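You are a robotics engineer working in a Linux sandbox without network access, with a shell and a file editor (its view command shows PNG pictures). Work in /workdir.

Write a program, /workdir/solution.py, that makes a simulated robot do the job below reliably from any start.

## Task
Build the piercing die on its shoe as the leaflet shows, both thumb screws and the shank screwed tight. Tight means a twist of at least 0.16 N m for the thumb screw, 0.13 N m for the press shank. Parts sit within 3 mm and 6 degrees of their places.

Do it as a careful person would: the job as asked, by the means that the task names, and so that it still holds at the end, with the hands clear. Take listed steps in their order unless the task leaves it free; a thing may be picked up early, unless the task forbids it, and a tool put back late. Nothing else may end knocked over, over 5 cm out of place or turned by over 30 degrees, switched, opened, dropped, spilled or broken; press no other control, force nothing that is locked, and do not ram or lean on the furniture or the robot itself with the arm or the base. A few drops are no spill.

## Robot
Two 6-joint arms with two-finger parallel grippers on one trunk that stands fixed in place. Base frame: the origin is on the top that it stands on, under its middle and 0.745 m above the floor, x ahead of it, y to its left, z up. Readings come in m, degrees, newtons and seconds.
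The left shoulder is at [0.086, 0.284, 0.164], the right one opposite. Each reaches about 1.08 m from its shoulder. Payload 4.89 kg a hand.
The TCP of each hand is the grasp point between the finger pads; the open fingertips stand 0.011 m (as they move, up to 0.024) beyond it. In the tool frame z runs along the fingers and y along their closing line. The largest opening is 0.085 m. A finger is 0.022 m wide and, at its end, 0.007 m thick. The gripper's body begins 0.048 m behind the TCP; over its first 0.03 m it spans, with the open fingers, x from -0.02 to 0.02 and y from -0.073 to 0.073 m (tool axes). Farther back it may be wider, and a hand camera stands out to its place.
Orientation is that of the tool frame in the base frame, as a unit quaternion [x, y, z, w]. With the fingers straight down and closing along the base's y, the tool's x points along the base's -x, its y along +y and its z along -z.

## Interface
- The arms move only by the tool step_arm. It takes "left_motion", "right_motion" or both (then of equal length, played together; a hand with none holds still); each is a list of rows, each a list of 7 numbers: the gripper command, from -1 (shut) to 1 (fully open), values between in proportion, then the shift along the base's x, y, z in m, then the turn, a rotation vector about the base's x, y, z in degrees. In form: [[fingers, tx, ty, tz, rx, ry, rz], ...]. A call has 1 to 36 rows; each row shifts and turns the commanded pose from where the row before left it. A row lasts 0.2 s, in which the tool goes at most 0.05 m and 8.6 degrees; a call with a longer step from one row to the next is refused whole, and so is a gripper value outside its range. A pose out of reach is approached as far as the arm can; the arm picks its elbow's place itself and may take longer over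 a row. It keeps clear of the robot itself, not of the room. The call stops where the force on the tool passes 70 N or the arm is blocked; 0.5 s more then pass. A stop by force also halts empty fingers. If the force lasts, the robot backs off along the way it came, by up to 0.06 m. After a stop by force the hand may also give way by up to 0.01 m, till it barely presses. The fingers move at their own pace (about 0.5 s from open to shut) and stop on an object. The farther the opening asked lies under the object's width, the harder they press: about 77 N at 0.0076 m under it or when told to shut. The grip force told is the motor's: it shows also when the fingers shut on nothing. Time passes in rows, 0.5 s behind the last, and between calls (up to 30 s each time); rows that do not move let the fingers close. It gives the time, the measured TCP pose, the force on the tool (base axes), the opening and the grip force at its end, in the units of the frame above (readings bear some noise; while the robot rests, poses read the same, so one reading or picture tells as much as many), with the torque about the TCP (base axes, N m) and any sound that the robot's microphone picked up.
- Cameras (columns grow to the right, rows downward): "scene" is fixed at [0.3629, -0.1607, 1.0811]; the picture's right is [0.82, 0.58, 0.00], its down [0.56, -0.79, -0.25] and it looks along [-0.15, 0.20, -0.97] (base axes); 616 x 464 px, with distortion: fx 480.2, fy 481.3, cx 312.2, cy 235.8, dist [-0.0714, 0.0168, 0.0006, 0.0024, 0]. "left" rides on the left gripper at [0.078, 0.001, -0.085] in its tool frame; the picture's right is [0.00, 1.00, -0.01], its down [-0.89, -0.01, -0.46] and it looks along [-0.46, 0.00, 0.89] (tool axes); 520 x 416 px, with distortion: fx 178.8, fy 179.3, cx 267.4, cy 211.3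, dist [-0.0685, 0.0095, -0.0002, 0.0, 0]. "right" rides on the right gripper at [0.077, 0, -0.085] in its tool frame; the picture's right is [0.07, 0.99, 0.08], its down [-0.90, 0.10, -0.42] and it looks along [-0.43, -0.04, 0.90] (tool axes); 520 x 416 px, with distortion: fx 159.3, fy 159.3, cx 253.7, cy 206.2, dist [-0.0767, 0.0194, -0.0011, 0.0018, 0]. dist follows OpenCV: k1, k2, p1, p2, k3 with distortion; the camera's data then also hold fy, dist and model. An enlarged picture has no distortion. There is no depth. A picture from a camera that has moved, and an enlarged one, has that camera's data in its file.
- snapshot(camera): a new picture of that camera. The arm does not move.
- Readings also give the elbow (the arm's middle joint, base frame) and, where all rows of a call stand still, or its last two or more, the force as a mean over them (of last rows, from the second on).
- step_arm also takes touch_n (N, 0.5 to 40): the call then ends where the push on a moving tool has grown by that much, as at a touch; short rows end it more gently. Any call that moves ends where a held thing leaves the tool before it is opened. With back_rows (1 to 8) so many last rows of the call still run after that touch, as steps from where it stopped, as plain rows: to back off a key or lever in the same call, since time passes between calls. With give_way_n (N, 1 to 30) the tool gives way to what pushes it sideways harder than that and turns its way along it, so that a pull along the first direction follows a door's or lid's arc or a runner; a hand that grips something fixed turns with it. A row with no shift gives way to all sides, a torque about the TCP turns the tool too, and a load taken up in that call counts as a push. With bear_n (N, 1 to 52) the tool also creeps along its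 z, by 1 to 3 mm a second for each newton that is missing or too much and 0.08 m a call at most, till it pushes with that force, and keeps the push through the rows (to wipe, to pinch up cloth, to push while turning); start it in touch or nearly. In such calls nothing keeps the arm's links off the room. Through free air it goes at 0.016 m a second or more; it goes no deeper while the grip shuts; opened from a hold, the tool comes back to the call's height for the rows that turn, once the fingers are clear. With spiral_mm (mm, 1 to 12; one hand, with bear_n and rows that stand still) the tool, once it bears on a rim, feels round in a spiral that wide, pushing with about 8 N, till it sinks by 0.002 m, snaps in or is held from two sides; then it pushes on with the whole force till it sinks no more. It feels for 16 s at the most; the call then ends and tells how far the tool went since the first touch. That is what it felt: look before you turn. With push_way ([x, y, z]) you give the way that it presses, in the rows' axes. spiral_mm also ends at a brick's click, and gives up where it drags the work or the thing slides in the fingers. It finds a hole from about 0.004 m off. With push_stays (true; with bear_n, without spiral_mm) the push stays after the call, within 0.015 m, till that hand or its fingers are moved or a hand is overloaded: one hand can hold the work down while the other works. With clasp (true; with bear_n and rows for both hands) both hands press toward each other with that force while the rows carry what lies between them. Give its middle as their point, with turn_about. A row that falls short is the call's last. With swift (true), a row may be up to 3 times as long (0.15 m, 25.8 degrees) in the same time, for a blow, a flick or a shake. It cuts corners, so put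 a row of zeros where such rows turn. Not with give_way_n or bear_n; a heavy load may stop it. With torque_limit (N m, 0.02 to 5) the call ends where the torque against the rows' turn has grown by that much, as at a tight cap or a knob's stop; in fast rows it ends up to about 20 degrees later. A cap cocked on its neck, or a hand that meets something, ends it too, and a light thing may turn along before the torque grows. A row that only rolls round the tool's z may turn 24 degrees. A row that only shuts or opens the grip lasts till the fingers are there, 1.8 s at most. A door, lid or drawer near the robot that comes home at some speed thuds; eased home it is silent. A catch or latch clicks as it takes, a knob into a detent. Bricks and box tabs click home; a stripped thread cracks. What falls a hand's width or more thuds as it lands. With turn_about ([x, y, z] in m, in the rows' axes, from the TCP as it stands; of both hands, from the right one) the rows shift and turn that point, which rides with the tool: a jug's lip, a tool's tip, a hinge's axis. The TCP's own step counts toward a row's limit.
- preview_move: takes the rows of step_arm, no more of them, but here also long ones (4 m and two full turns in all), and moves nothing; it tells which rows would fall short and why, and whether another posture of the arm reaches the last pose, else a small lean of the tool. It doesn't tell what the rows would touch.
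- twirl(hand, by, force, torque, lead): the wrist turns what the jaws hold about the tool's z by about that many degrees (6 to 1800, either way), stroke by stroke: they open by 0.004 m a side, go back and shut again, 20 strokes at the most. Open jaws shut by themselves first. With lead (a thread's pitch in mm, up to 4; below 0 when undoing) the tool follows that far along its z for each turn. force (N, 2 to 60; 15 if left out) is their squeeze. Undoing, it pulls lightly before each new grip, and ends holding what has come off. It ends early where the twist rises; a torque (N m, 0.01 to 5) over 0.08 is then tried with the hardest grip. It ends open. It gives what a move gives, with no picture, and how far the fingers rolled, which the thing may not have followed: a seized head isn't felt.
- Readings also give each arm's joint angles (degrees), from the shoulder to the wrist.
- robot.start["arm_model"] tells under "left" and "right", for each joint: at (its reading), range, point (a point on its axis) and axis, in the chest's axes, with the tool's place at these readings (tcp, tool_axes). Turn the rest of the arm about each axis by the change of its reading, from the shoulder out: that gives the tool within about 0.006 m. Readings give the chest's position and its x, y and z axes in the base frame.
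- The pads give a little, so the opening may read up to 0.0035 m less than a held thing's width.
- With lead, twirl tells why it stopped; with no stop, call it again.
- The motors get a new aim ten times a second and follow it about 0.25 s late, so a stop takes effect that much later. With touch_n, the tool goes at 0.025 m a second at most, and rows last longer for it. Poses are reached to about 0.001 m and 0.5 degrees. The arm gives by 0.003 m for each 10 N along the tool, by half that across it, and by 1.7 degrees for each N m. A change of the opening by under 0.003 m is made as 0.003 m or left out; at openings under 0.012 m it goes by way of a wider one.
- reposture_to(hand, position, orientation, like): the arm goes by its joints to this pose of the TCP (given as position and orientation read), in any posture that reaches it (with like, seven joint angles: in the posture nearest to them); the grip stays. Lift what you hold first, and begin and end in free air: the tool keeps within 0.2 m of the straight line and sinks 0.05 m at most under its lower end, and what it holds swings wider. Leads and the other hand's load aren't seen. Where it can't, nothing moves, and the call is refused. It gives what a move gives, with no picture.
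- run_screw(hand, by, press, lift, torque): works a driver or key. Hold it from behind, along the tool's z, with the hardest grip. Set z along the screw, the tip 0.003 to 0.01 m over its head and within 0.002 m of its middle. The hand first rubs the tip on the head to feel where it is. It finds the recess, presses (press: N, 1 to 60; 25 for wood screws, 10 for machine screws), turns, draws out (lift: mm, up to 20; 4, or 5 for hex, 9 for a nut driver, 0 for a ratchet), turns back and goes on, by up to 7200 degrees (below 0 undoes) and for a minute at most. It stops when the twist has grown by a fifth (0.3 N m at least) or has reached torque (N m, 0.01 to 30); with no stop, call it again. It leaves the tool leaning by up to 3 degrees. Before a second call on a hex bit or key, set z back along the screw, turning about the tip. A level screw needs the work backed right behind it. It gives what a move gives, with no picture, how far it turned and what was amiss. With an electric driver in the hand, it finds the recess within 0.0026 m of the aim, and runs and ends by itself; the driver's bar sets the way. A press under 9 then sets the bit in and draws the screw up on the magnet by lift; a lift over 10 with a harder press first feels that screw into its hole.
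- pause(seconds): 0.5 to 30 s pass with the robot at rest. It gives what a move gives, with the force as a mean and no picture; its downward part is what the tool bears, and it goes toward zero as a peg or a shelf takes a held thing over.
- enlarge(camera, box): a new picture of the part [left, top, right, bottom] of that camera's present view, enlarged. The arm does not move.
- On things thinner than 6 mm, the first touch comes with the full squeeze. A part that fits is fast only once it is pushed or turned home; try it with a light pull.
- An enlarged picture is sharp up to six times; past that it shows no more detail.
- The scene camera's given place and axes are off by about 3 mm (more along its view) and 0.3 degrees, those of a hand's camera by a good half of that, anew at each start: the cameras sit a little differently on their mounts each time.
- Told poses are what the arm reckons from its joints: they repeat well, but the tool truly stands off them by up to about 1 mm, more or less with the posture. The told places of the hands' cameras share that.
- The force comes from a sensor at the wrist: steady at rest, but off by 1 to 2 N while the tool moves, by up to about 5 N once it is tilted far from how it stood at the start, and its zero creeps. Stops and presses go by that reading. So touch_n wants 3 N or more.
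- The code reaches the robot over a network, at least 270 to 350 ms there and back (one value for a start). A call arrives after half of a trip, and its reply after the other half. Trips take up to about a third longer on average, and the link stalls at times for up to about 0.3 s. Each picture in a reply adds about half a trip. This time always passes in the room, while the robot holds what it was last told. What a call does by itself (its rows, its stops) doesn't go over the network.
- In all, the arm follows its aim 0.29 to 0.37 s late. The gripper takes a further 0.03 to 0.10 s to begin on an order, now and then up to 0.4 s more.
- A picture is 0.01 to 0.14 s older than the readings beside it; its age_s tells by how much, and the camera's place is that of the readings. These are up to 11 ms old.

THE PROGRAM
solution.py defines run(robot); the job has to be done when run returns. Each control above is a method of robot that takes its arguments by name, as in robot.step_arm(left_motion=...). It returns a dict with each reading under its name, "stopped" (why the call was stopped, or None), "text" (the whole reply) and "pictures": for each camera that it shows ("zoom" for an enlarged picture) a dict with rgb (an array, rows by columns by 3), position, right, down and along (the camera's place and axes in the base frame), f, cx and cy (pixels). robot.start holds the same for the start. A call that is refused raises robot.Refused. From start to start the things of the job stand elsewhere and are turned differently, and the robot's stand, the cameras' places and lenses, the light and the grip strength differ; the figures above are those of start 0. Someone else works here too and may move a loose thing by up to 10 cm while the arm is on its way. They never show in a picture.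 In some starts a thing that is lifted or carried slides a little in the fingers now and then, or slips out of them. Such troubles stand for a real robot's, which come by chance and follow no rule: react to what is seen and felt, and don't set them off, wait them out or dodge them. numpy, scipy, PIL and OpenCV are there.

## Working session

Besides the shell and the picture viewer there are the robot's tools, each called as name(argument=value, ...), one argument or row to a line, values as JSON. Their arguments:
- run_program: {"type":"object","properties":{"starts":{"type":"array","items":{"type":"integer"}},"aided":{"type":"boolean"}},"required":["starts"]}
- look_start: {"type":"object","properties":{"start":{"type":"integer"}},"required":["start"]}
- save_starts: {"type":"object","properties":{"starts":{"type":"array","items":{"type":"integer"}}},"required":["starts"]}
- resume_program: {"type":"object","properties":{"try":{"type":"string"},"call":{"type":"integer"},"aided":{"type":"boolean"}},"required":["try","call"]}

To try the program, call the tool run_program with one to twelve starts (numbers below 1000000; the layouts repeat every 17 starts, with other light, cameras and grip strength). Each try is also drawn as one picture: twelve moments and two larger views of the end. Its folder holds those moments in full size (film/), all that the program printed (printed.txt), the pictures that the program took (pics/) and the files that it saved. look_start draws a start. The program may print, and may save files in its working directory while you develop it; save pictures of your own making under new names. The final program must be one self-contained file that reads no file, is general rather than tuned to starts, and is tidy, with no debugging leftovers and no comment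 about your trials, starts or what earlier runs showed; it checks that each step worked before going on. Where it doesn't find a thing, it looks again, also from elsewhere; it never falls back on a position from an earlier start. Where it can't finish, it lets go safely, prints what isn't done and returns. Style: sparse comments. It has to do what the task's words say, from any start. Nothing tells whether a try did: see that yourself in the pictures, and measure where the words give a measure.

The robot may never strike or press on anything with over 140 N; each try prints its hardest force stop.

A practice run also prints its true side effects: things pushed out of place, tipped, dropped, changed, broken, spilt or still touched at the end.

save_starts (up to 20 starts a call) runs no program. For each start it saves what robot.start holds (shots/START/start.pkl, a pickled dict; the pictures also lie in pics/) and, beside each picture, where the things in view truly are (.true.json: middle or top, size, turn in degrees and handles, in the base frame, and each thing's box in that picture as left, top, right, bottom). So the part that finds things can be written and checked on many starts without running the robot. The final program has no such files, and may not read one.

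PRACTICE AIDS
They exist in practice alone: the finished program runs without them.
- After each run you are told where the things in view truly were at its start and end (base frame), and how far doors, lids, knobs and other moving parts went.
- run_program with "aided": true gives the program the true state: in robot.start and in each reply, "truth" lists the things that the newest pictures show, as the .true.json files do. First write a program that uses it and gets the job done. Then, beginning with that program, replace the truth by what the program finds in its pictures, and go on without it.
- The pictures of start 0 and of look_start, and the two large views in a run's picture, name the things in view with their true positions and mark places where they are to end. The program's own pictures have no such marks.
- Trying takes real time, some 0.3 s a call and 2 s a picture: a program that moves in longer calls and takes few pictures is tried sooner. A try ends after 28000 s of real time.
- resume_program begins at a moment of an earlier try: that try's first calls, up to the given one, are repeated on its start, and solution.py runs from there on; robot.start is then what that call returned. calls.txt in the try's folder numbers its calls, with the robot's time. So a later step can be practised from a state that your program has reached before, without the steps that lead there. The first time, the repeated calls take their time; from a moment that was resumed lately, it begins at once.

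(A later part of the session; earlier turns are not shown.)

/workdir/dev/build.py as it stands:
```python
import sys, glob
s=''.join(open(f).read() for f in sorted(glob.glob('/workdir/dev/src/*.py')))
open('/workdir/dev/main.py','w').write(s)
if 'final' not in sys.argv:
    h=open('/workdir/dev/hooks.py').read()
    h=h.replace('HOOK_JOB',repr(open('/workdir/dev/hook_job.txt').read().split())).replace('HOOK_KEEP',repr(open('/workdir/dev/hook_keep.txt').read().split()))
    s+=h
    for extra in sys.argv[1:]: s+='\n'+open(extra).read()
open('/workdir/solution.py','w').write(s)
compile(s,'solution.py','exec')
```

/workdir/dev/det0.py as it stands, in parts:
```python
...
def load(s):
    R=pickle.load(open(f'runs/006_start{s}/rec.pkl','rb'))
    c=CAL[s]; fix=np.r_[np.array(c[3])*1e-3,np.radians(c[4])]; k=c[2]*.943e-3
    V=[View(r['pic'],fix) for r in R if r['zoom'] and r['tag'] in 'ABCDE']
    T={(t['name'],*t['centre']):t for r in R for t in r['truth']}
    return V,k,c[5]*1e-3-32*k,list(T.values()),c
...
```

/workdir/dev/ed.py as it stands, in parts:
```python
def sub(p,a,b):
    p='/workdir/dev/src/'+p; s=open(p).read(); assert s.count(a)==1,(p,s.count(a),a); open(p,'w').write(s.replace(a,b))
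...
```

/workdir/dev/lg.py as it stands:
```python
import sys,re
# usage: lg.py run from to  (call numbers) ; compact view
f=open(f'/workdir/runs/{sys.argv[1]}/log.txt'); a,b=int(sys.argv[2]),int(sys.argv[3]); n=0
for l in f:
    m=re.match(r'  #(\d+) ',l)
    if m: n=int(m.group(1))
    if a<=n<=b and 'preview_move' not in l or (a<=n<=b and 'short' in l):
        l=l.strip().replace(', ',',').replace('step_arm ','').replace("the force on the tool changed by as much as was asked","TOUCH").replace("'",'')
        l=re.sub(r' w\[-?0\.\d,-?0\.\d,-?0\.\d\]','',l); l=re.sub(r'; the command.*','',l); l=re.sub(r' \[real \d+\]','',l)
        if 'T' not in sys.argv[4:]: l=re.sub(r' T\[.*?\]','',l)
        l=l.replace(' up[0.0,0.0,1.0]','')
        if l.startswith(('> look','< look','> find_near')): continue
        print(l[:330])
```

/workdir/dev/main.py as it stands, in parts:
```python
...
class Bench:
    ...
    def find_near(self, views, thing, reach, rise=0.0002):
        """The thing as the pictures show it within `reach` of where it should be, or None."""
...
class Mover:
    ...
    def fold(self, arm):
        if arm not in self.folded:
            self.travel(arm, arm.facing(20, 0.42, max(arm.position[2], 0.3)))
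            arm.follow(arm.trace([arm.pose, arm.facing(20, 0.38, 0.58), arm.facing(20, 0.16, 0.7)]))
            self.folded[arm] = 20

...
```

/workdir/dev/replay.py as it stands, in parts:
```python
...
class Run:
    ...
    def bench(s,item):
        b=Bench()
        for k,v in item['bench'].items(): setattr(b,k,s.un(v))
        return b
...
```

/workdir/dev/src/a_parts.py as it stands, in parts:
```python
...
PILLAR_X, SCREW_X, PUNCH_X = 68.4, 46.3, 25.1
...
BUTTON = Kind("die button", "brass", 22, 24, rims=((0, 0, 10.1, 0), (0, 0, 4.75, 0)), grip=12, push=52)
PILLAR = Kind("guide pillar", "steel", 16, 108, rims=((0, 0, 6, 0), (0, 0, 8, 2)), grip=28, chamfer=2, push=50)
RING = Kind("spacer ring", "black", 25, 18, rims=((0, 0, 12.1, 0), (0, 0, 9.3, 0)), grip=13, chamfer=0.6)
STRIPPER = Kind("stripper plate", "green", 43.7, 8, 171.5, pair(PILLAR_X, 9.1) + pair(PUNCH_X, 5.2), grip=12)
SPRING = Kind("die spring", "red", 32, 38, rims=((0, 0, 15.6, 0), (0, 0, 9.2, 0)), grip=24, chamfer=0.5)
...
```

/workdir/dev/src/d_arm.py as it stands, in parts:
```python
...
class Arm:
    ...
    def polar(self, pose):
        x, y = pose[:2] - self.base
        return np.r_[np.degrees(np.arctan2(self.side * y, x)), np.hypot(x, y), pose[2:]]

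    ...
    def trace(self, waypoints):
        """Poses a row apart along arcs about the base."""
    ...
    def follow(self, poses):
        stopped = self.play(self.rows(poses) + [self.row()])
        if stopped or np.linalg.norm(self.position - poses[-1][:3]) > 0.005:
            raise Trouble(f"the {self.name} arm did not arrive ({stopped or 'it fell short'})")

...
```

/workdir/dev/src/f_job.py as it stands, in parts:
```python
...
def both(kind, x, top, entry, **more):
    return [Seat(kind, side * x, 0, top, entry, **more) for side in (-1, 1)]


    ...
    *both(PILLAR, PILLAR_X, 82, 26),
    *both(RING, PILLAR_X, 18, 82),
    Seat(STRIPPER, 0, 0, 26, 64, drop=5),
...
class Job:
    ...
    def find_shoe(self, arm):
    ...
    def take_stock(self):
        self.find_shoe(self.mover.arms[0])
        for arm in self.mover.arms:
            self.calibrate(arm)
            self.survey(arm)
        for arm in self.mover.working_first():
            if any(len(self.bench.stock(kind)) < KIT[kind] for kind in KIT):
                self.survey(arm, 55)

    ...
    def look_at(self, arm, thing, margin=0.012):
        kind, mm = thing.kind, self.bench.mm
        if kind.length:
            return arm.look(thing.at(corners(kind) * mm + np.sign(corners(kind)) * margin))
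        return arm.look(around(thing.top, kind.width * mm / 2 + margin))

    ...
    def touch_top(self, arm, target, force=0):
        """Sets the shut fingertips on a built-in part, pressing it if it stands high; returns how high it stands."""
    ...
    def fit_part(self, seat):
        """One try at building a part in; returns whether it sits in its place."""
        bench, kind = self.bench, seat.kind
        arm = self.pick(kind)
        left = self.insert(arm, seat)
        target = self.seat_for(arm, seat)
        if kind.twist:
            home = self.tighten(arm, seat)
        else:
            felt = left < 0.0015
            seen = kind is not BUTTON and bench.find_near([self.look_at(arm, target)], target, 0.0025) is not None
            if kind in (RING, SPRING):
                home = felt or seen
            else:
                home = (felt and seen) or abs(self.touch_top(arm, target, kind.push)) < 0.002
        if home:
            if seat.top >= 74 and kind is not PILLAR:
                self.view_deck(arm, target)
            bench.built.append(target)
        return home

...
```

```bash
cd /workdir; tail -22 runs/014_start22/log.txt | cut -c1-330; echo; tail -12 runs/014_start29/log.txt | cut -c1-520
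```

```text
      TRUTH guide pillar [0.141, -0.049, 0.052] yaw 90.0 tilt 1 [-0.001, 0.105]
      TRUTH spacer ring [0.141, -0.049, 0.037] yaw 52.0 tilt 1 [0.027, 0.046]
  #235 step_arm l n2 g32.6 d[0.0, 0.0, 0.0] w[0.0, 0.0, 0.0]  -> t485 p[140.5, -49.2, 56.7] y-104 lean[0.2, -1.0] F[0.7, -0.6, 0.5] T[0.12, 0.08, -0.03] o32.7/0 
      TRUTH spacer ring [0.141, -0.049, 0.033] yaw 58.0 tilt 0 [0.024, 0.042]
  #236 step_arm l n9 g32.6 d[0.0, 0.0, 102.3] w[0.0, 0.0, 0.0]  -> t488 p[140.1, -48.7, 159.7] y-104 lean[0.2, -1.0] F[0.7, -0.4, 0.1] T[0.09, 0.11, -0.04] o32.7/0 
< insert 0.003154
  #237 enlarge  {'camera': 'left', 'box': [216, 160, 320, 243]} ->  PIC39 
> find_near [PIC39] <spacer ring [140.4, -49.6, 42.1] yaw90.5 up[0.0, 0.0, 1.0]> 0.0025 [real 454]
< find_near None
< fit_part False
Traceback (most recent call last):
  File "solution.py", line 1376, in run
    try: _run(_R)
         ~~~~^^^^
  File "solution.py", line 1288, in run
    job.build()
    ~~~~~~~~~^^
  File "solution.py", line 1277, in build
    raise Trouble(f"the {seat.kind.name} does not sit in its place")
<run_path>.Trouble: the spacer ring does not sit in its place

END real 454 sim 488

           ~^^^^^^^^^^^^^
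  File "solution.py", line 1228, in tighten
    arm.settle(raised(home, rise))
    ~~~~~~~~~~^^^^^^^^^^^^^^^^^^^^
  File "solution.py", line 697, in settle
    self.follow([pose])
    ~~~~~~~~~~~^^^^^^^^
  File "solution.py", line 689, in follow
    raise Trouble(f"the {self.name} arm did not arrive ({stopped or 'it fell short'})")
<run_path>.Trouble: the right arm did not arrive (it fell short)

END real 907 sim 970
```

```bash
cd /workdir; python3 dev/lg.py 014_start22 222 236; echo; tail -45 runs/014_start29/log.txt | head -28 | cut -c1-420; cat dev/hooks.py
```

```text
#222 l n6 g15.6 d[0.0,0.0,35.0]  -> t451 p[265.5,94.7,56.5] y-37 lean[0.0,0.1] F[0.4,-0.9,0.0] o24.3/71
TRUTH spacer ring [0.266,0.095,0.036] yaw 119.0 tilt 0 [0.027,0.045]
< pick left
> insert left seat(spacer ring -68.4 0)
#224 l n13 g15.6 d[-125.0,-144.3,105.5] w[-0.1,0.1,-66.8]  -> t455 p[139.8,-49.9,162.1] y-104 lean[-0.0,-0.2] F[1.0,-0.6,0.3] o24.3/72
TRUTH spacer ring [0.14,-0.05,0.142] yaw 52.0 tilt 0 [0.133,0.151]
#225 enlarge  {camera: left,box: [214,213,323,300]} ->  PIC38
> find_held PIC38 tool <spacer ring [-0.1,-0.0,11.4] yaw180.0 up[0.001,0.0,-1.0]> 0.15
< find_held <spacer ring [-0.1,-0.0,11.4] yaw180.0 up[0.001,0.0,-1.0]>
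#226 l n2 g15.6 d[0.7,0.3,-21.1]  -> t457 p[141.3,-48.9,140.9] y-104 lean[-0.0,-0.2] F[0.0,-0.4,0.5] o24.3/71
TRUTH spacer ring [0.142,-0.049,0.121] yaw 52.0 tilt 0 [0.112,0.13]
#227 l n2 g15.6 d[-0.6,-0.4,0.1]  -> t458 p[140.3,-49.8,140.9] y-104 lean[-0.0,-0.2] F[0.3,-0.4,0.3] o24.3/71
TRUTH spacer ring [0.141,-0.05,0.121] yaw 52.0 tilt 0 [0.112,0.129]
#228 l n36 g15.6 d[0.0,0.0,-70.8] {touch_n: 7} -> t466 p[140.3,-49.8,69.5] y-104 lean[-0.0,-0.2] F[0.7,-0.5,1.1] o24.3/70
TRUTH spacer ring [0.141,-0.05,0.049] yaw 52.0 tilt 0 [0.04,0.058]
#229 l n11 g15.6 d[0.0,0.0,-21.6] {touch_n: 7} -> t469 p[140.4,-50.4,56.5] y-104 lean[-0.0,-0.2] F[0.3,-0.3,0.5] o24.3/71 stopped in row 10 (left hand): TOUCH
TRUTH spacer ring [0.141,-0.05,0.036] yaw 52.0 tilt 0 [0.028,0.045]
#230 l n8 g15.6 d[0.0,-0.0,0.0] {bear_n: 12,push_way: [0,0,-1]} -> t471 p[140.7,-50.3,56.5] y-104 lean[0.1,-0.3] F[-0.7,-0.8,10.8] o24.3/71
#231 l n5 g15.6 d[0.0,0.0,-8.1] {touch_n: 7} -> t473 p[140.5,-50.3,56.5] y-104 lean[-0.0,-0.2] F[0.3,-0.8,1.3] o24.3/71 stopped in row 3 (left hand): TOUCH
#232 l n8 g15.6 d[0.0,-0.1,0.0] {bear_n: 12,push_way: [0,0,-1]} -> t475 p[140.6,-50.4,56.5] y-104 lean[-0.0,-0.2] F[-0.8,2.1,11.6] o24.3/71
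#233 l n5 g15.6 d[0.0,0.0,-8.1] {touch_n: 7} -> t477 p[140.5,-50.3,56.5] y-104 lean[-0.0,-0.2] F[-0.1,-0.7,1.6] o24.3/71 stopped in row 4 (left hand): TOUCH
#234 l n8 g15.6 d[0.0,0.0,0.0] {bear_n: 12,push_way: [0,0,-1],spiral_mm: 3} -> t483 p[140.5,-49.1,56.6] y-104 lean[0.2,-1.0] F[0.9,-0.8,1.8] o24.3/71 the left tool went since the first touch: [-0.0002,0.0013,0.0001] | stopped in row 8 (left hand): it sank and bears again,or is held from two sides
TRUTH guide pillar [0.141,-0.049,0.052] yaw 90.0 tilt 1 [-0.001,0.105]
TRUTH spacer ring [0.141,-0.049,0.037] yaw 52.0 tilt 1 [0.027,0.046]
#235 l n2 g32.6 d[0.0,0.0,0.0]  -> t485 p[140.5,-49.2,56.7] y-104 lean[0.2,-1.0] F[0.7,-0.6,0.5] o32.7/0
TRUTH spacer ring [0.141,-0.049,0.033] yaw 58.0 tilt 0 [0.024,0.042]
#236 l n9 g32.6 d[0.0,0.0,102.3]  -> t488 p[140.1,-48.7,159.7] y-104 lean[0.2,-1.0] F[0.7,-0.4,0.1] o32.7/0
< insert 0.003154

  #466 step_arm r n2 g31.3 d[-0.3, -0.7, -12.1] w[-0.1, 0.1, 0.2]  -> t944 p[163.9, -51.1, 164.4] y-156 lean[0.2, -0.3] F[0.3, 0.3, 0.8] T[-0.06, 0.04, 0.03] o30.9/0 
  #467 step_arm r n2 g31.3 d[-0.3, 0.4, 0.1] w[0.0, 0.0, 0.0]  -> t946 p[164.0, -51.0, 164.4] y-156 lean[0.0, -0.2] F[0.7, 0.5, 1.1] T[-0.09, 0.1, 0.02] o30.9/0 
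  #468 step_arm r n2 g31.3 d[-0.3, 0.3, 0.1] w[0.0, 0.0, 0.0]  -> t947 p[162.8, -50.2, 164.2] y-156 lean[0.0, -0.2] F[0.6, 0.6, 0.7] T[-0.1, 0.08, 0.02] o30.9/0 
  #469 step_arm r n2 g31.3 d[0.5, -0.2, 0.2] w[0.0, 0.0, 0.0]  -> t948 p[162.9, -50.1, 164.2] y-156 lean[0.0, -0.2] F[0.7, 0.8, 0.4] T[-0.13, 0.1, 0.01] o30.9/0 
  #470 step_arm r n2 g31.3 d[0.4, -0.3, 0.2] w[0.0, 0.0, 0.0]  -> t950 p[164.3, -50.8, 164.3] y-156 lean[0.0, -0.2] F[0.4, 0.7, 0.6] T[-0.13, 0.05, 0.01] o30.9/0 
  #471 step_arm r n2 g31.3 d[-0.5, 0.2, 0.1] w[0.0, 0.0, 0.0]  -> t951 p[163.3, -50.1, 164.9] y-156 lean[0.0, -0.2] F[0.5, 0.9, 0.1] T[-0.15, 0.07, 0.0] o30.9/0 
  #472 step_arm r n5 g31.3 d[0.0, 0.0, -19.8] w[0.0, 0.0, 0.0] {'touch_n': 6} -> t953 p[163.2, -50.1, 144.4] y-156 lean[0.0, -0.2] F[0.4, 0.8, 1.3] T[-0.15, 0.06, 0.03] o30.9/0 
  #473 twirl  {'hand': 'right', 'by': 240.0, 'force': 15, 'torque': 0.30000000000000004, 'lead': 1.5} -> t963 p[162.8, -50.3, 144.0] y-36 lean[0.1, -0.3] F[0.7, 0.4, 1.8] T[-0.06, 0.09, 0.03] o32.4/0 fingers rolled: 240.0 | strokes: 2
      TRUTH guide pillar [0.161, -0.07, 0.052] yaw 157.0 tilt 1 [0.001, 0.103]
      TRUTH punch plate [0.169, -0.007, 0.09] yaw -97.0 tilt 0 [0.086, 0.095]
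  #474 step_arm r n16 g31.3 d[0.8, -0.4, 0.0] w[0.3, -0.2, -119.7]  -> t966 p[165.6, -50.5, 143.6] y-122 lean[-0.3, 0.1] F[-0.2, 0.5, 0.9] T[-0.08, -0.03, 0.01] o32.4/0 right hand out of reach, approached as far as the arm can: row 12 (row 12: joint 6 at its end (1 is at the shoulder); short by 0.001 m and 8.0 degrees)
  #475 step_arm r n6 g31.3 d[-2.0, -0.2, 0.4] w[-0.2, -0.3, -34.1]  -> t967 p[165.7, -51.7, 143.5] y-122 lean[-0.3, 0.1] F[0.4, 0.6, 0.6] T[-0.12, 0.05, 0.02] o32.4/0 right hand out of reach, approached as far as the arm can: row 1 (row 1: joint 6 at its end (1 is at the shoulder); short by 0.001 m and 7.0 degrees)
  #476 step_arm r n6 g31.3 d[-2.1, 1.0, 0.5] w[-0.2, -0.3, -34.1]  -> t969 p[166.7, -51.5, 143.4] y-123 lean[-0.5, 0.6] F[-0.1, 1.0, 0.7] T[-0.16, -0.01, 0.01] o32.4/0 right hand out of reach, approached as far as the arm can: row 1 (row 1: joint 6 at its end (1 is at the shoulder); short by 0.001 m and 7.0 degrees)
  #477 step_arm r n5 g31.3 d[-3.1, 0.8, 0.6] w[-0.8, -0.3, -33.6]  -> t970 p[168.1, -53.1, 143.4] y-123 lean[-0.5, 0.6] F[0.2, 1.2, 1.1] T[-0.19, 0.05, 0.02] o32.4/0 right hand out of reach, approached as far as the arm can: row 1 (row 1: joint 6 at its end (1 is at the shoulder); short by 0.002 m and 8.0 degrees)
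! tighten TROUBLE the right arm did not arrive (it fell short)
! fit_part TROUBLE the right arm did not arrive (it fell short)
Traceback (most recent call last):
  File "solution.py", line 1376, in run
    try: _run(_R)
         ~~~~^^^^
  File "solution.py", line 1288, in run
    job.build()
    ~~~~~~~~~^^
  File "solution.py", line 1276, in build
    if not self.fit_part(seat):
           ~~~~~~~~~~~~~^^^^^^
  File "solution.py", line 1350, in f
    try: r=g(self,*a,**k)


# ======================= DEV HOOKS =======================
import time as _time, pickle as _pickle, traceback as _tb, functools as _ft
np.set_printoptions(precision=4, suppress=True, linewidth=250)
class _Rec:
    def __init__(s, robot):
        s.r=robot; s.start=robot.start; s.Refused=robot.Refused; s.n=0; s.f=open('log.txt','w'); s.truth={}; s.t0=_time.time(); s.npic=0; s.items=[]; s.sim=0
        s.see(robot.start)
    def log(s,*a): print(*a,file=s.f); s.f.flush()
    def see(s,r):
        for t in r.get('truth') or []:
            k=(t['name'],*t['centre'],t['tilt'])
            if k not in s.truth:
                s.truth[k]=1; s.log('      TRUTH',t['name'],t['centre'],'yaw',t['yaw'],'tilt',t['tilt'],t['foot_top_z'])
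    def __getattr__(s,name):
        def f(**k):
            s.n+=1
            try: r=getattr(s.r,name)(**k)
            except s.Refused as e:
                s.log('  #%d'%s.n,name,'REFUSED',e); raise
            h=k.get('hand') or ('left' if 'left_motion' in k else 'right' if 'right_motion' in k else s.__dict__.get('h','right')); s.h=h
            a={q:v for q,v in k.items() if not q.endswith('_motion')}; m=''
            if h+'_motion' in k:
                M=np.array(k[h+'_motion']); m='%s n%d g%.1f d%s w%s'%(h[0],len(M),(M[-1,0]+1)*42.5,np.round(M[:,1:4].sum(0)*1e3,1).tolist(),np.round(M[:,4:].sum(0),1).tolist())
            o=''
            if h+'_position' in r:
                s.sim=r['time_s']; R=Rotation.from_quat(r[h+'_orientation']).as_matrix()
                o='t%.0f p%s y%.0f lean%s F%s T%s o%.1f/%.0f'%(r['time_s'],np.round(np.array(r[h+'_position'])*1e3,1).tolist(),np.degrees(np.arctan2(-R[0,1],R[1,1])),np.round(np.degrees(R[:2,2]),1).tolist(),r[h+'_force'],r[h+'_ft_torque'],r[h+'_opening']*1e3,r[h+'_finger_force'])
            extra=[l for l in r['text'].split('\n') if not l.startswith(('time_s','left_','right_','chest','left joints','right joints')) and 'times; it has' not in l]
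            if r.get('pictures'): s.npic+=1; o+=' PIC%d'%s.npic
            s.log('  #%d'%s.n,name,m,a or '','->',o,' | '.join(extra)); s.see(r); s.last=r
            return r
        return f
def _fmt(x):
    if isinstance(x,Thing) and x.kind is None: return 'tool'
    if isinstance(x,Thing): return '<%s %s yaw%.1f up%s>'%(x.kind.name,np.round(x.top*1e3,1).tolist(),x.yaw,np.round(x.axes[:,2],3).tolist())
    if isinstance(x,Kind): return x.name
    if isinstance(x,Arm): return x.name
    if isinstance(x,View): return 'PIC%d'%x.n
    if isinstance(x,Seat): return 'seat(%s %g %g)'%(x.kind.name,x.x,x.y)
    if isinstance(x,(list,tuple)): return '['+', '.join(_fmt(y) for y in x[:6])+']'
    if isinstance(x,np.ndarray): return str(x) if x.size<8 else 'array'
    if isinstance(x,float): return '%.4g'%x
    return str(x)
def _plain(x):
    if isinstance(x,Thing): return ('Thing',x.kind and x.kind.name,x.top.copy(),x.axes.copy(),x.trust)
    if isinstance(x,Kind): return ('Kind',x.name)
    if isinstance(x,View): return ('View',x.n,x.fix0,x.hulls0)
    if isinstance(x,Arm): return ('Arm',x.name,x.position,x.axes,x.opening)
    if isinstance(x,(list,tuple)): return [_plain(y) for y in x]
    if isinstance(x,dict): return {k:_plain(v) for k,v in x.items() if isinstance(k,str)}
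    if isinstance(x,Seat): return _fmt(x)
    return None if callable(x) else x
def _wrap(cls,name,keep=False):
    if not hasattr(cls,name): return
    g=getattr(cls,name)
    def f(self,*a,**k):
        _R.log('>',name,*[_fmt(x) for x in a],'[real %.0f]'%(_time.time()-_R.t0))
        if keep: item=dict(name=name,call=_R.n,args=_plain(a),kw=_plain(k),bench=_plain(vars(_J.bench)),truth=_R.last.get('truth')); _R.items.append(item)
        try: r=g(self,*a,**k)
        except Trouble as e:
            _R.log('!',name,'TROUBLE',e); raise
        if keep: item['result']=_plain(r)
        if r is not None or keep: _R.log('<',name,_fmt(r))
        if name=='calibrate': _R.log('< shoe',_fmt(self.bench.shoe),'mm',self.bench.mm,'fix',a[0].fix)
        if name=='update': _R.log('< loose',len(self.racks),len(self.loose),' '.join('%s(%d,%d:%d)'%(t.kind.name.split()[-1],*(t.top[:2]*1e3),t.trust*100) for t in self.loose))
        if name=='view_deck': _R.log('< deck',_fmt(self.deck))
        if name=='find_held' and r is not a[2]: _R.log('SLID',_fmt(a[2]),'->',_fmt(r))
        return r
    setattr(cls,name,f)
_vi=View.__init__
def _vinit(self,picture,fix,hulls=()):
    _vi(self,picture,fix,hulls); self.n=_R.npic; self.fix0=np.array(fix); self.hulls0=np.array(hulls)
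View.__init__=_vinit
_ji=Job.__init__
def _jinit(self,robot):
    global _J
    _J=self; _ji(self,robot)
Job.__init__=_jinit
for _n in HOOK_JOB: _wrap(Job,_n)
for _n in HOOK_KEEP: _wrap(Job,_n,True); _wrap(Bench,_n,True)
_run=run
def run(robot):
    global _R
    _R=_Rec(robot)
    try: _run(_R)
    except Exception: _R.log(_tb.format_exc()); print(_tb.format_exc().strip().split('\n')[-1][-150:])
    finally:
        _pickle.dump(_R.items,open('items.pkl','wb')); _R.log('END real %.0f sim %.0f'%(_time.time()-_R.t0,_R.sim))
```

View /workdir/runs/014_start27/film.png

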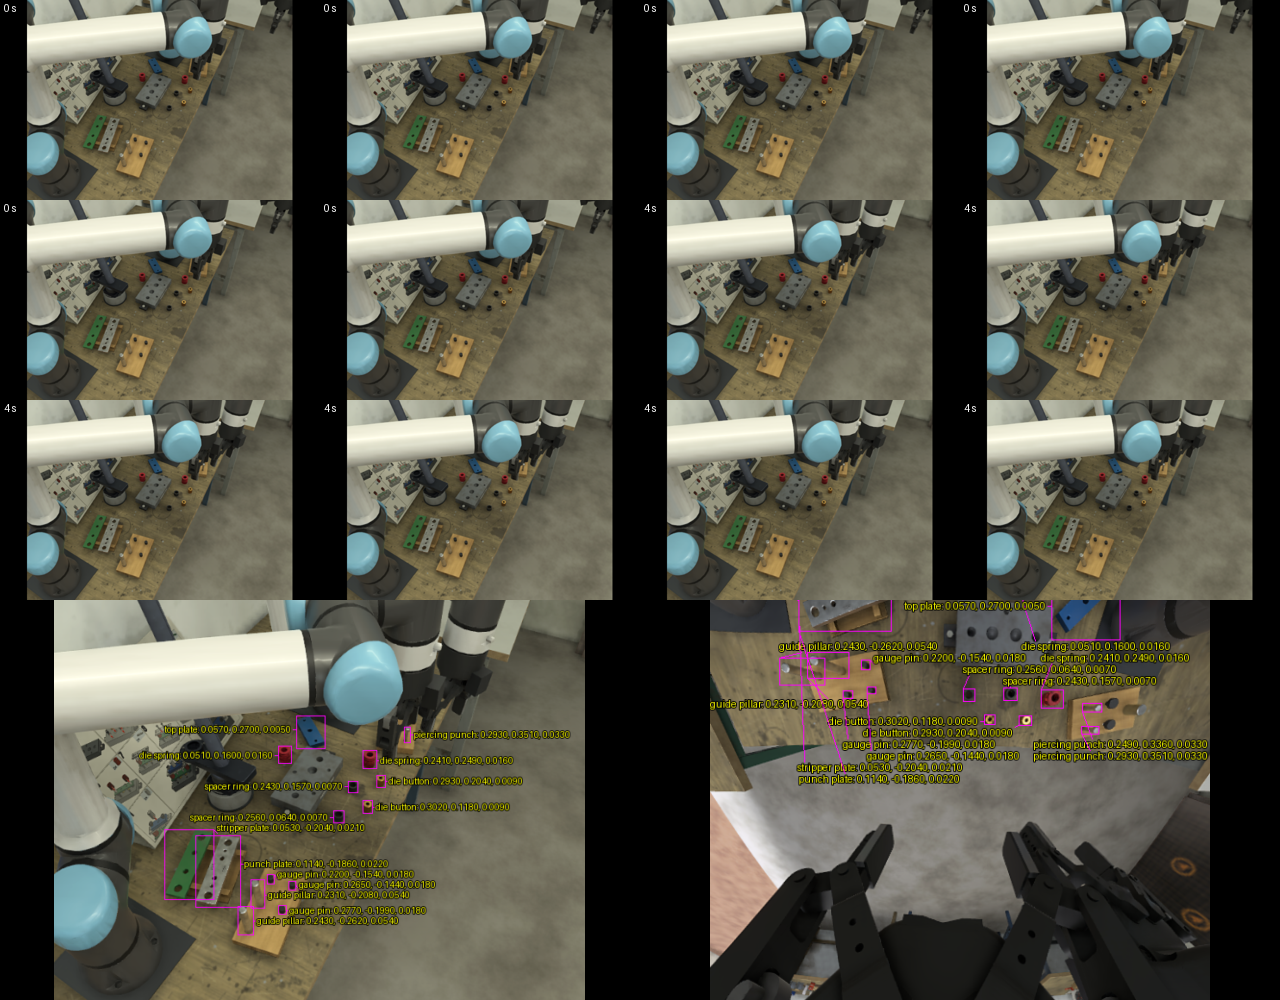

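```bash
cd /workdir; ls shots; python3 -c "
import pickle,glob,numpy as np
for f in sorted(glob.glob('shots/*/start.pkl'),key=lambda s:int(s.split('/')[1])):
    s=pickle.load(open(f,'rb'))
    print(f.split('/')[1],np.round(s['left_position'],2),np.round(s['right_position'],2),np.round(s['left_orientation'],2),np.round(s['right_orientation'],2), np.round(s['right_joint angles'])[[0,6]],np.round(s['left_joint angles'])[[0,6]])
print(s['arm_model']['right'])
"; grep -n "twirl" -A3 runs/010_start2/log.txt | grep -v TRUTH | cut -c1-330 | head -30
```

```text
0
1
10
11
12
13
14
15
16
2
3
4
5
6
7
8
9
0 [0.52 0.37 0.29] [ 0.53 -0.18  0.32] [0. 1. 0. 0.] [0. 1. 0. 0.] [13. 13.] [-11. -11.]
1 [0.54 0.16 0.3 ] [ 0.59 -0.34  0.25] [0. 1. 0. 0.] [0. 1. 0. 0.] [-6. -6.] [14. 14.]
2 [0.6  0.27 0.27] [ 0.55 -0.13  0.33] [0. 1. 0. 0.] [ 0.  1.  0. -0.] [17. 18.] [1. 1.]
3 [0.6  0.42 0.27] [ 0.55 -0.1   0.3 ] [ 0.  1. -0.  0.] [0. 1. 0. 0.] [19. 19.] [-15. -15.]
4 [0.5  0.46 0.33] [ 0.48 -0.01  0.3 ] [0. 1. 0. 0.] [0. 1. 0. 0.] [31. 31.] [-23. -23.]
5 [0.66 0.42 0.27] [ 0.55 -0.11  0.26] [0. 1. 0. 0.] [0. 1. 0. 0.] [19. 19.] [-13. -13.]
6 [0.5 0.4 0.3] [ 0.55 -0.13  0.25] [ 0.  1.  0. -0.] [ 0.  1. -0.  0.] [17. 17.] [-16. -16.]
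7 [0.61 0.49 0.32] [ 0.55 -0.13  0.27] [0. 1. 0. 0.] [0. 1. 0. 0.] [18. 18.] [-21. -21.]
8 [0.52 0.38 0.35] [ 0.47 -0.01  0.34] [0. 1. 0. 0.] [0. 1. 0. 0.] [32. 32.] [-12. -12.]
9 [0.52 0.22 0.35] [ 0.63 -0.26  0.29] [0. 1. 0. 0.] [0. 1. 0. 0.] [2. 3.] [8. 8.]
10 [0.52 0.52 0.24] [ 0.47 -0.01  0.26] [0. 1. 0. 0.] [-0.  1.  0.  0.] [31. 31.] [-30. -30.]
11 [0.52 0.21 0.32] [ 0.59 -0.29  0.33] [0. 1. 0. 0.] [-0.  1.  0.  0.] [-1. -1.] [9. 9.]
12 [0.59 0.24 0.33] [ 0.68 -0.41  0.28] [0. 1. 0. 0.] [0. 1. 0. 0.] [-12. -12.] [5. 5.]
13 [0.46 0.45 0.26] [ 0.56 -0.02  0.31] [-0.  1. -0.  0.] [0. 1. 0. 0.] [27. 27.] [-24. -24.]
14 [0.46 0.41 0.34] [ 0.56 -0.07  0.34] [ 0.  1.  0. -0.] [0. 1. 0. 0.] [22. 22.] [-18. -18.]
15 [0.63 0.46 0.35] [ 0.55 -0.12  0.26] [0. 1. 0. 0.] [0. 1. 0. 0.] [18. 18.] [-18. -18.]
16 [0.54 0.25 0.27] [ 0.5  -0.26  0.31] [ 0.  1. -0.  0.] [0. 1. 0. 0.] [3. 3.] [5. 5.]
{'at': [3.27, -6.08, 0.0, 101.82, 95.73, 89.99, 3.32], 'range': [[-170.0, 170.0], [-95.0, 112.0], [0.0, 0.0], [2.0, 164.0], [-66.0, 273.0], [-170.0, 170.0], [-175.0, 175.0]], 'point': [[0.06, -0.42, 0.0], [0.0521, -0.2822, 0.0], [0.0521, -0.2822, 0.0], [0.0147, -0.4156, 0.4226], [0.4041, -0.3933, 0.3834], [0.3968, -0.2665, 0.3834], [0.4966, -0.2608, 0.2834]], 'axis': [[0.0, 0.0, 1.0], [-0.0571, 0.9984, 0.0], [0.0, 0.0, 0.0], [-0.0571, 0.9984, 0.0], [0.0571, -0.9984, 0.0], [-0.9984, -0.0571, 0.0002], [-0.0002, 0.0002, -1.0]], 'slides': [False, False, False, False, False, False, False], 'tcp': [0.4966, -0.2608, 0.1414], 'tool_axes': [[-1.0, 0.0008, 0.0002], [0.0008, 1.0, 0.0002], [-0.0002, 0.0002, -1.0]]}
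918:  #465 twirl  {'hand': 'left', 'by': 900, 'force': 15, 'torque': 0.24, 'lead': 1.5} -> t881 p[171.4, -46.5, 144.9] lean[-0.0, -0.5] F[-0.4, 0.1, -0.1] T[-0.02, -0.07, 0.02] o30.7/0 fingers rolled: 900.0 | strokes: 7
920:  #466 twirl  {'hand': 'left', 'by': 900, 'force': 15, 'torque': 0.24, 'lead': 1.5} -> t945 p[170.5, -46.4, 142.1] lean[-0.6, -1.1] F[0.0, 0.1, -0.2] T[-0.02, 0.01, 0.02] o31.5/0 fingers rolled: 900.0 | strokes: 7
924:  #467 twirl  {'hand': 'left', 'by': 900, 'force': 15, 'torque': 0.24, 'lead': 1.5} -> t971 p[169.4, -46.0, 142.4] lean[-0.5, -1.4] F[-0.4, 0.0, 0.2] T[-0.01, -0.04, 0.02] o31.5/0 fingers rolled: 150.0 | strokes: 4 | stopped: the twist at the wrist rose to the torque asked for
--
987:  #498 twirl  {'hand': 'right', 'by': 900, 'force': 15, 'torque': 0.24, 'lead': 1.5} -> t1089 p[163.5, 40.8, 144.2] lean[0.1, 0.3] F[-0.5, -0.4, -0.2] T[0.04, -0.06, 0.0] o31.5/0 fingers rolled: 900.0 | strokes: 7
988:  #499 twirl  {'hand': 'right', 'by': 900, 'force': 15, 'torque': 0.24, 'lead': 1.5} -> t1152 p[163.3, 40.5, 141.6] lean[0.2, 0.1] F[-0.4, -0.4, -0.5] T[0.04, -0.04, 0.0] o31.5/0 fingers rolled: 900.0 | strokes: 7
989:  #500 twirl  {'hand': 'right', 'by': 900, 'force': 15, 'torque': 0.24, 'lead': 1.5} -> t1176 p[163.4, 40.6, 141.4] lean[0.5, 0.1] F[-0.5, -0.5, -0.4] T[0.03, -0.06, 0.0] o31.5/0 fingers rolled: 151.0 | strokes: 4 | stopped: the twist at the wrist rose to the torque asked for
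991-  #501 step_arm r n2 g30.8 d[0.0, 0.0, 0.0] w[0.0, 0.0, 0.0]  -> t1178 p[163.4, 40.6, 141.3] lean[0.5, 0.1] F[-0.4, -0.5, -0.3] T[0.04, -0.06, 0.0] o31.5/0 
992-  #502 step_arm r n3 g30.8 d[0.0, 0.0, 33.5] w[0.0, 0.0, 0.0]  -> t1179 p[163.3, 40.7, 175.2] lean[0.5, 0.1] F[-0.5, -0.5, -1.1] T[0.05, -0.07, 0.0] o31.5/0 
--
1034:  #524 twirl  {'hand': 'right', 'by': 900, 'force': 15, 'torque': 0.195, 'lead': 1.5} -> t1273 p[168.0, -3.4, 153.8] lean[-0.1, 0.9] F[-0.7, -0.8, 0.1] T[0.08, -0.09, 0.01] o35.2/0 fingers rolled: 900.0 | strokes: 7
1036:  #525 twirl  {'hand': 'right', 'by': 900, 'force': 15, 'torque': 0.195, 'lead': 1.5} -> t1311 p[167.9, -3.7, 152.2] lean[0.7, 1.2] F[-0.4, -0.6, -0.5] T[0.07, -0.06, 0.0] o35.2/0 fingers rolled: 386.0 | strokes: 5 | stopped: the twist at the wrist rose to the torque asked for
1038-  #526 step_arm r n2 g30.8 d[0.0, 0.0, 0.0] w[0.0, 0.0, 0.0]  -> t1313 p[167.9, -3.7, 152.1] lean[0.8, 1.2] F[-0.6, -0.4, -0.5] T[0.04, -0.08, 0.0] o31.2/0 
1039-  #527 step_arm r n4 g30.8 d[0.0, 0.0, 44.0] w[0.0, 0.0, 0.0]  -> t1315 p[167.9, -3.8, 196.3] lean[0.8, 1.2] F[-0.2, -0.6, -0.9] T[0.05, -0.02, 0.0] o31.2/0 
```

```bash
cd /workdir; cat dev/ed.py
cat > /tmp/e1.py <<'E'
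exec(open('/workdir/dev/ed.py').read())
sub('d_arm.py','''                self.follow([pose])
''','''                self.follow(self.trace([self.pose, pose]))
''')
sub('a_parts.py','grip=13, chamfer=0.6','grip=11, chamfer=0.6')
sub('f_job.py','*both(RING, PILLAR_X, 18, 82),','*both(RING, PILLAR_X, 18, 82, drop=5),')
sub('f_job.py','''        self.find_shoe(self.mover.arms[0])
''','''        for arm in sorted(self.mover.arms, key=lambda arm: -arm.polar(arm.position)[0]):
            self.mover.fold(arm)
        self.find_shoe(self.mover.arms[0])
''')
sub('f_job.py','''        else:
            felt = left < 0.0015
            seen = kind is not BUTTON and bench.find_near([self.look_at(arm, target)], target, 0.0025) is not None
            if kind in (RING, SPRING):
                home = felt or seen
            else:
                home = (felt and seen) or abs(self.touch_top(arm, target, kind.push)) < 0.002
''','''        elif kind in (RING, SPRING):
            home = left < 0.01
        else:
            seen = left < 0.0015 and kind is not BUTTON and bench.find_near([self.look_at(arm, target)], target, 0.0025)
            home = bool(seen) or abs(self.touch_top(arm, target, kind.push)) < 0.002
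''')
E
python3 /tmp/e1.py; cat dev/side.py; python3 dev/build.py dev/side.py
```

```text
def sub(p,a,b):
    p='/workdir/dev/src/'+p; s=open(p).read(); assert s.count(a)==1,(p,s.count(a),a); open(p,'w').write(s.replace(a,b))
def cut(p,a,b,new):
    "replace from the start of a up to the start of b (or the end if b is None)"
    p='/workdir/dev/src/'+p; s=open(p).read(); assert s.count(a)==1,(p,s.count(a),a); i=s.index(a); j=len(s) if b is None else s.index(b,i+1); open(p,'w').write(s[:i]+new+s[j:])
_sc=Job.stand_clear
def _side(self):
    arm=self.mover.working_first()[0]; arm.back_off(0.2); s=self.bench.shoe
    if self.mover.try_visit(arm,WIDEST,np.r_[s.top[:2]+(0.13,0),0.1,arm.side*180,0]): arm.look(s.at(np.array([(x,0,z) for x in(-0.1,0.1) for z in(-0.02,0.14)])))
    _sc(self)
Job.stand_clear=_side
```

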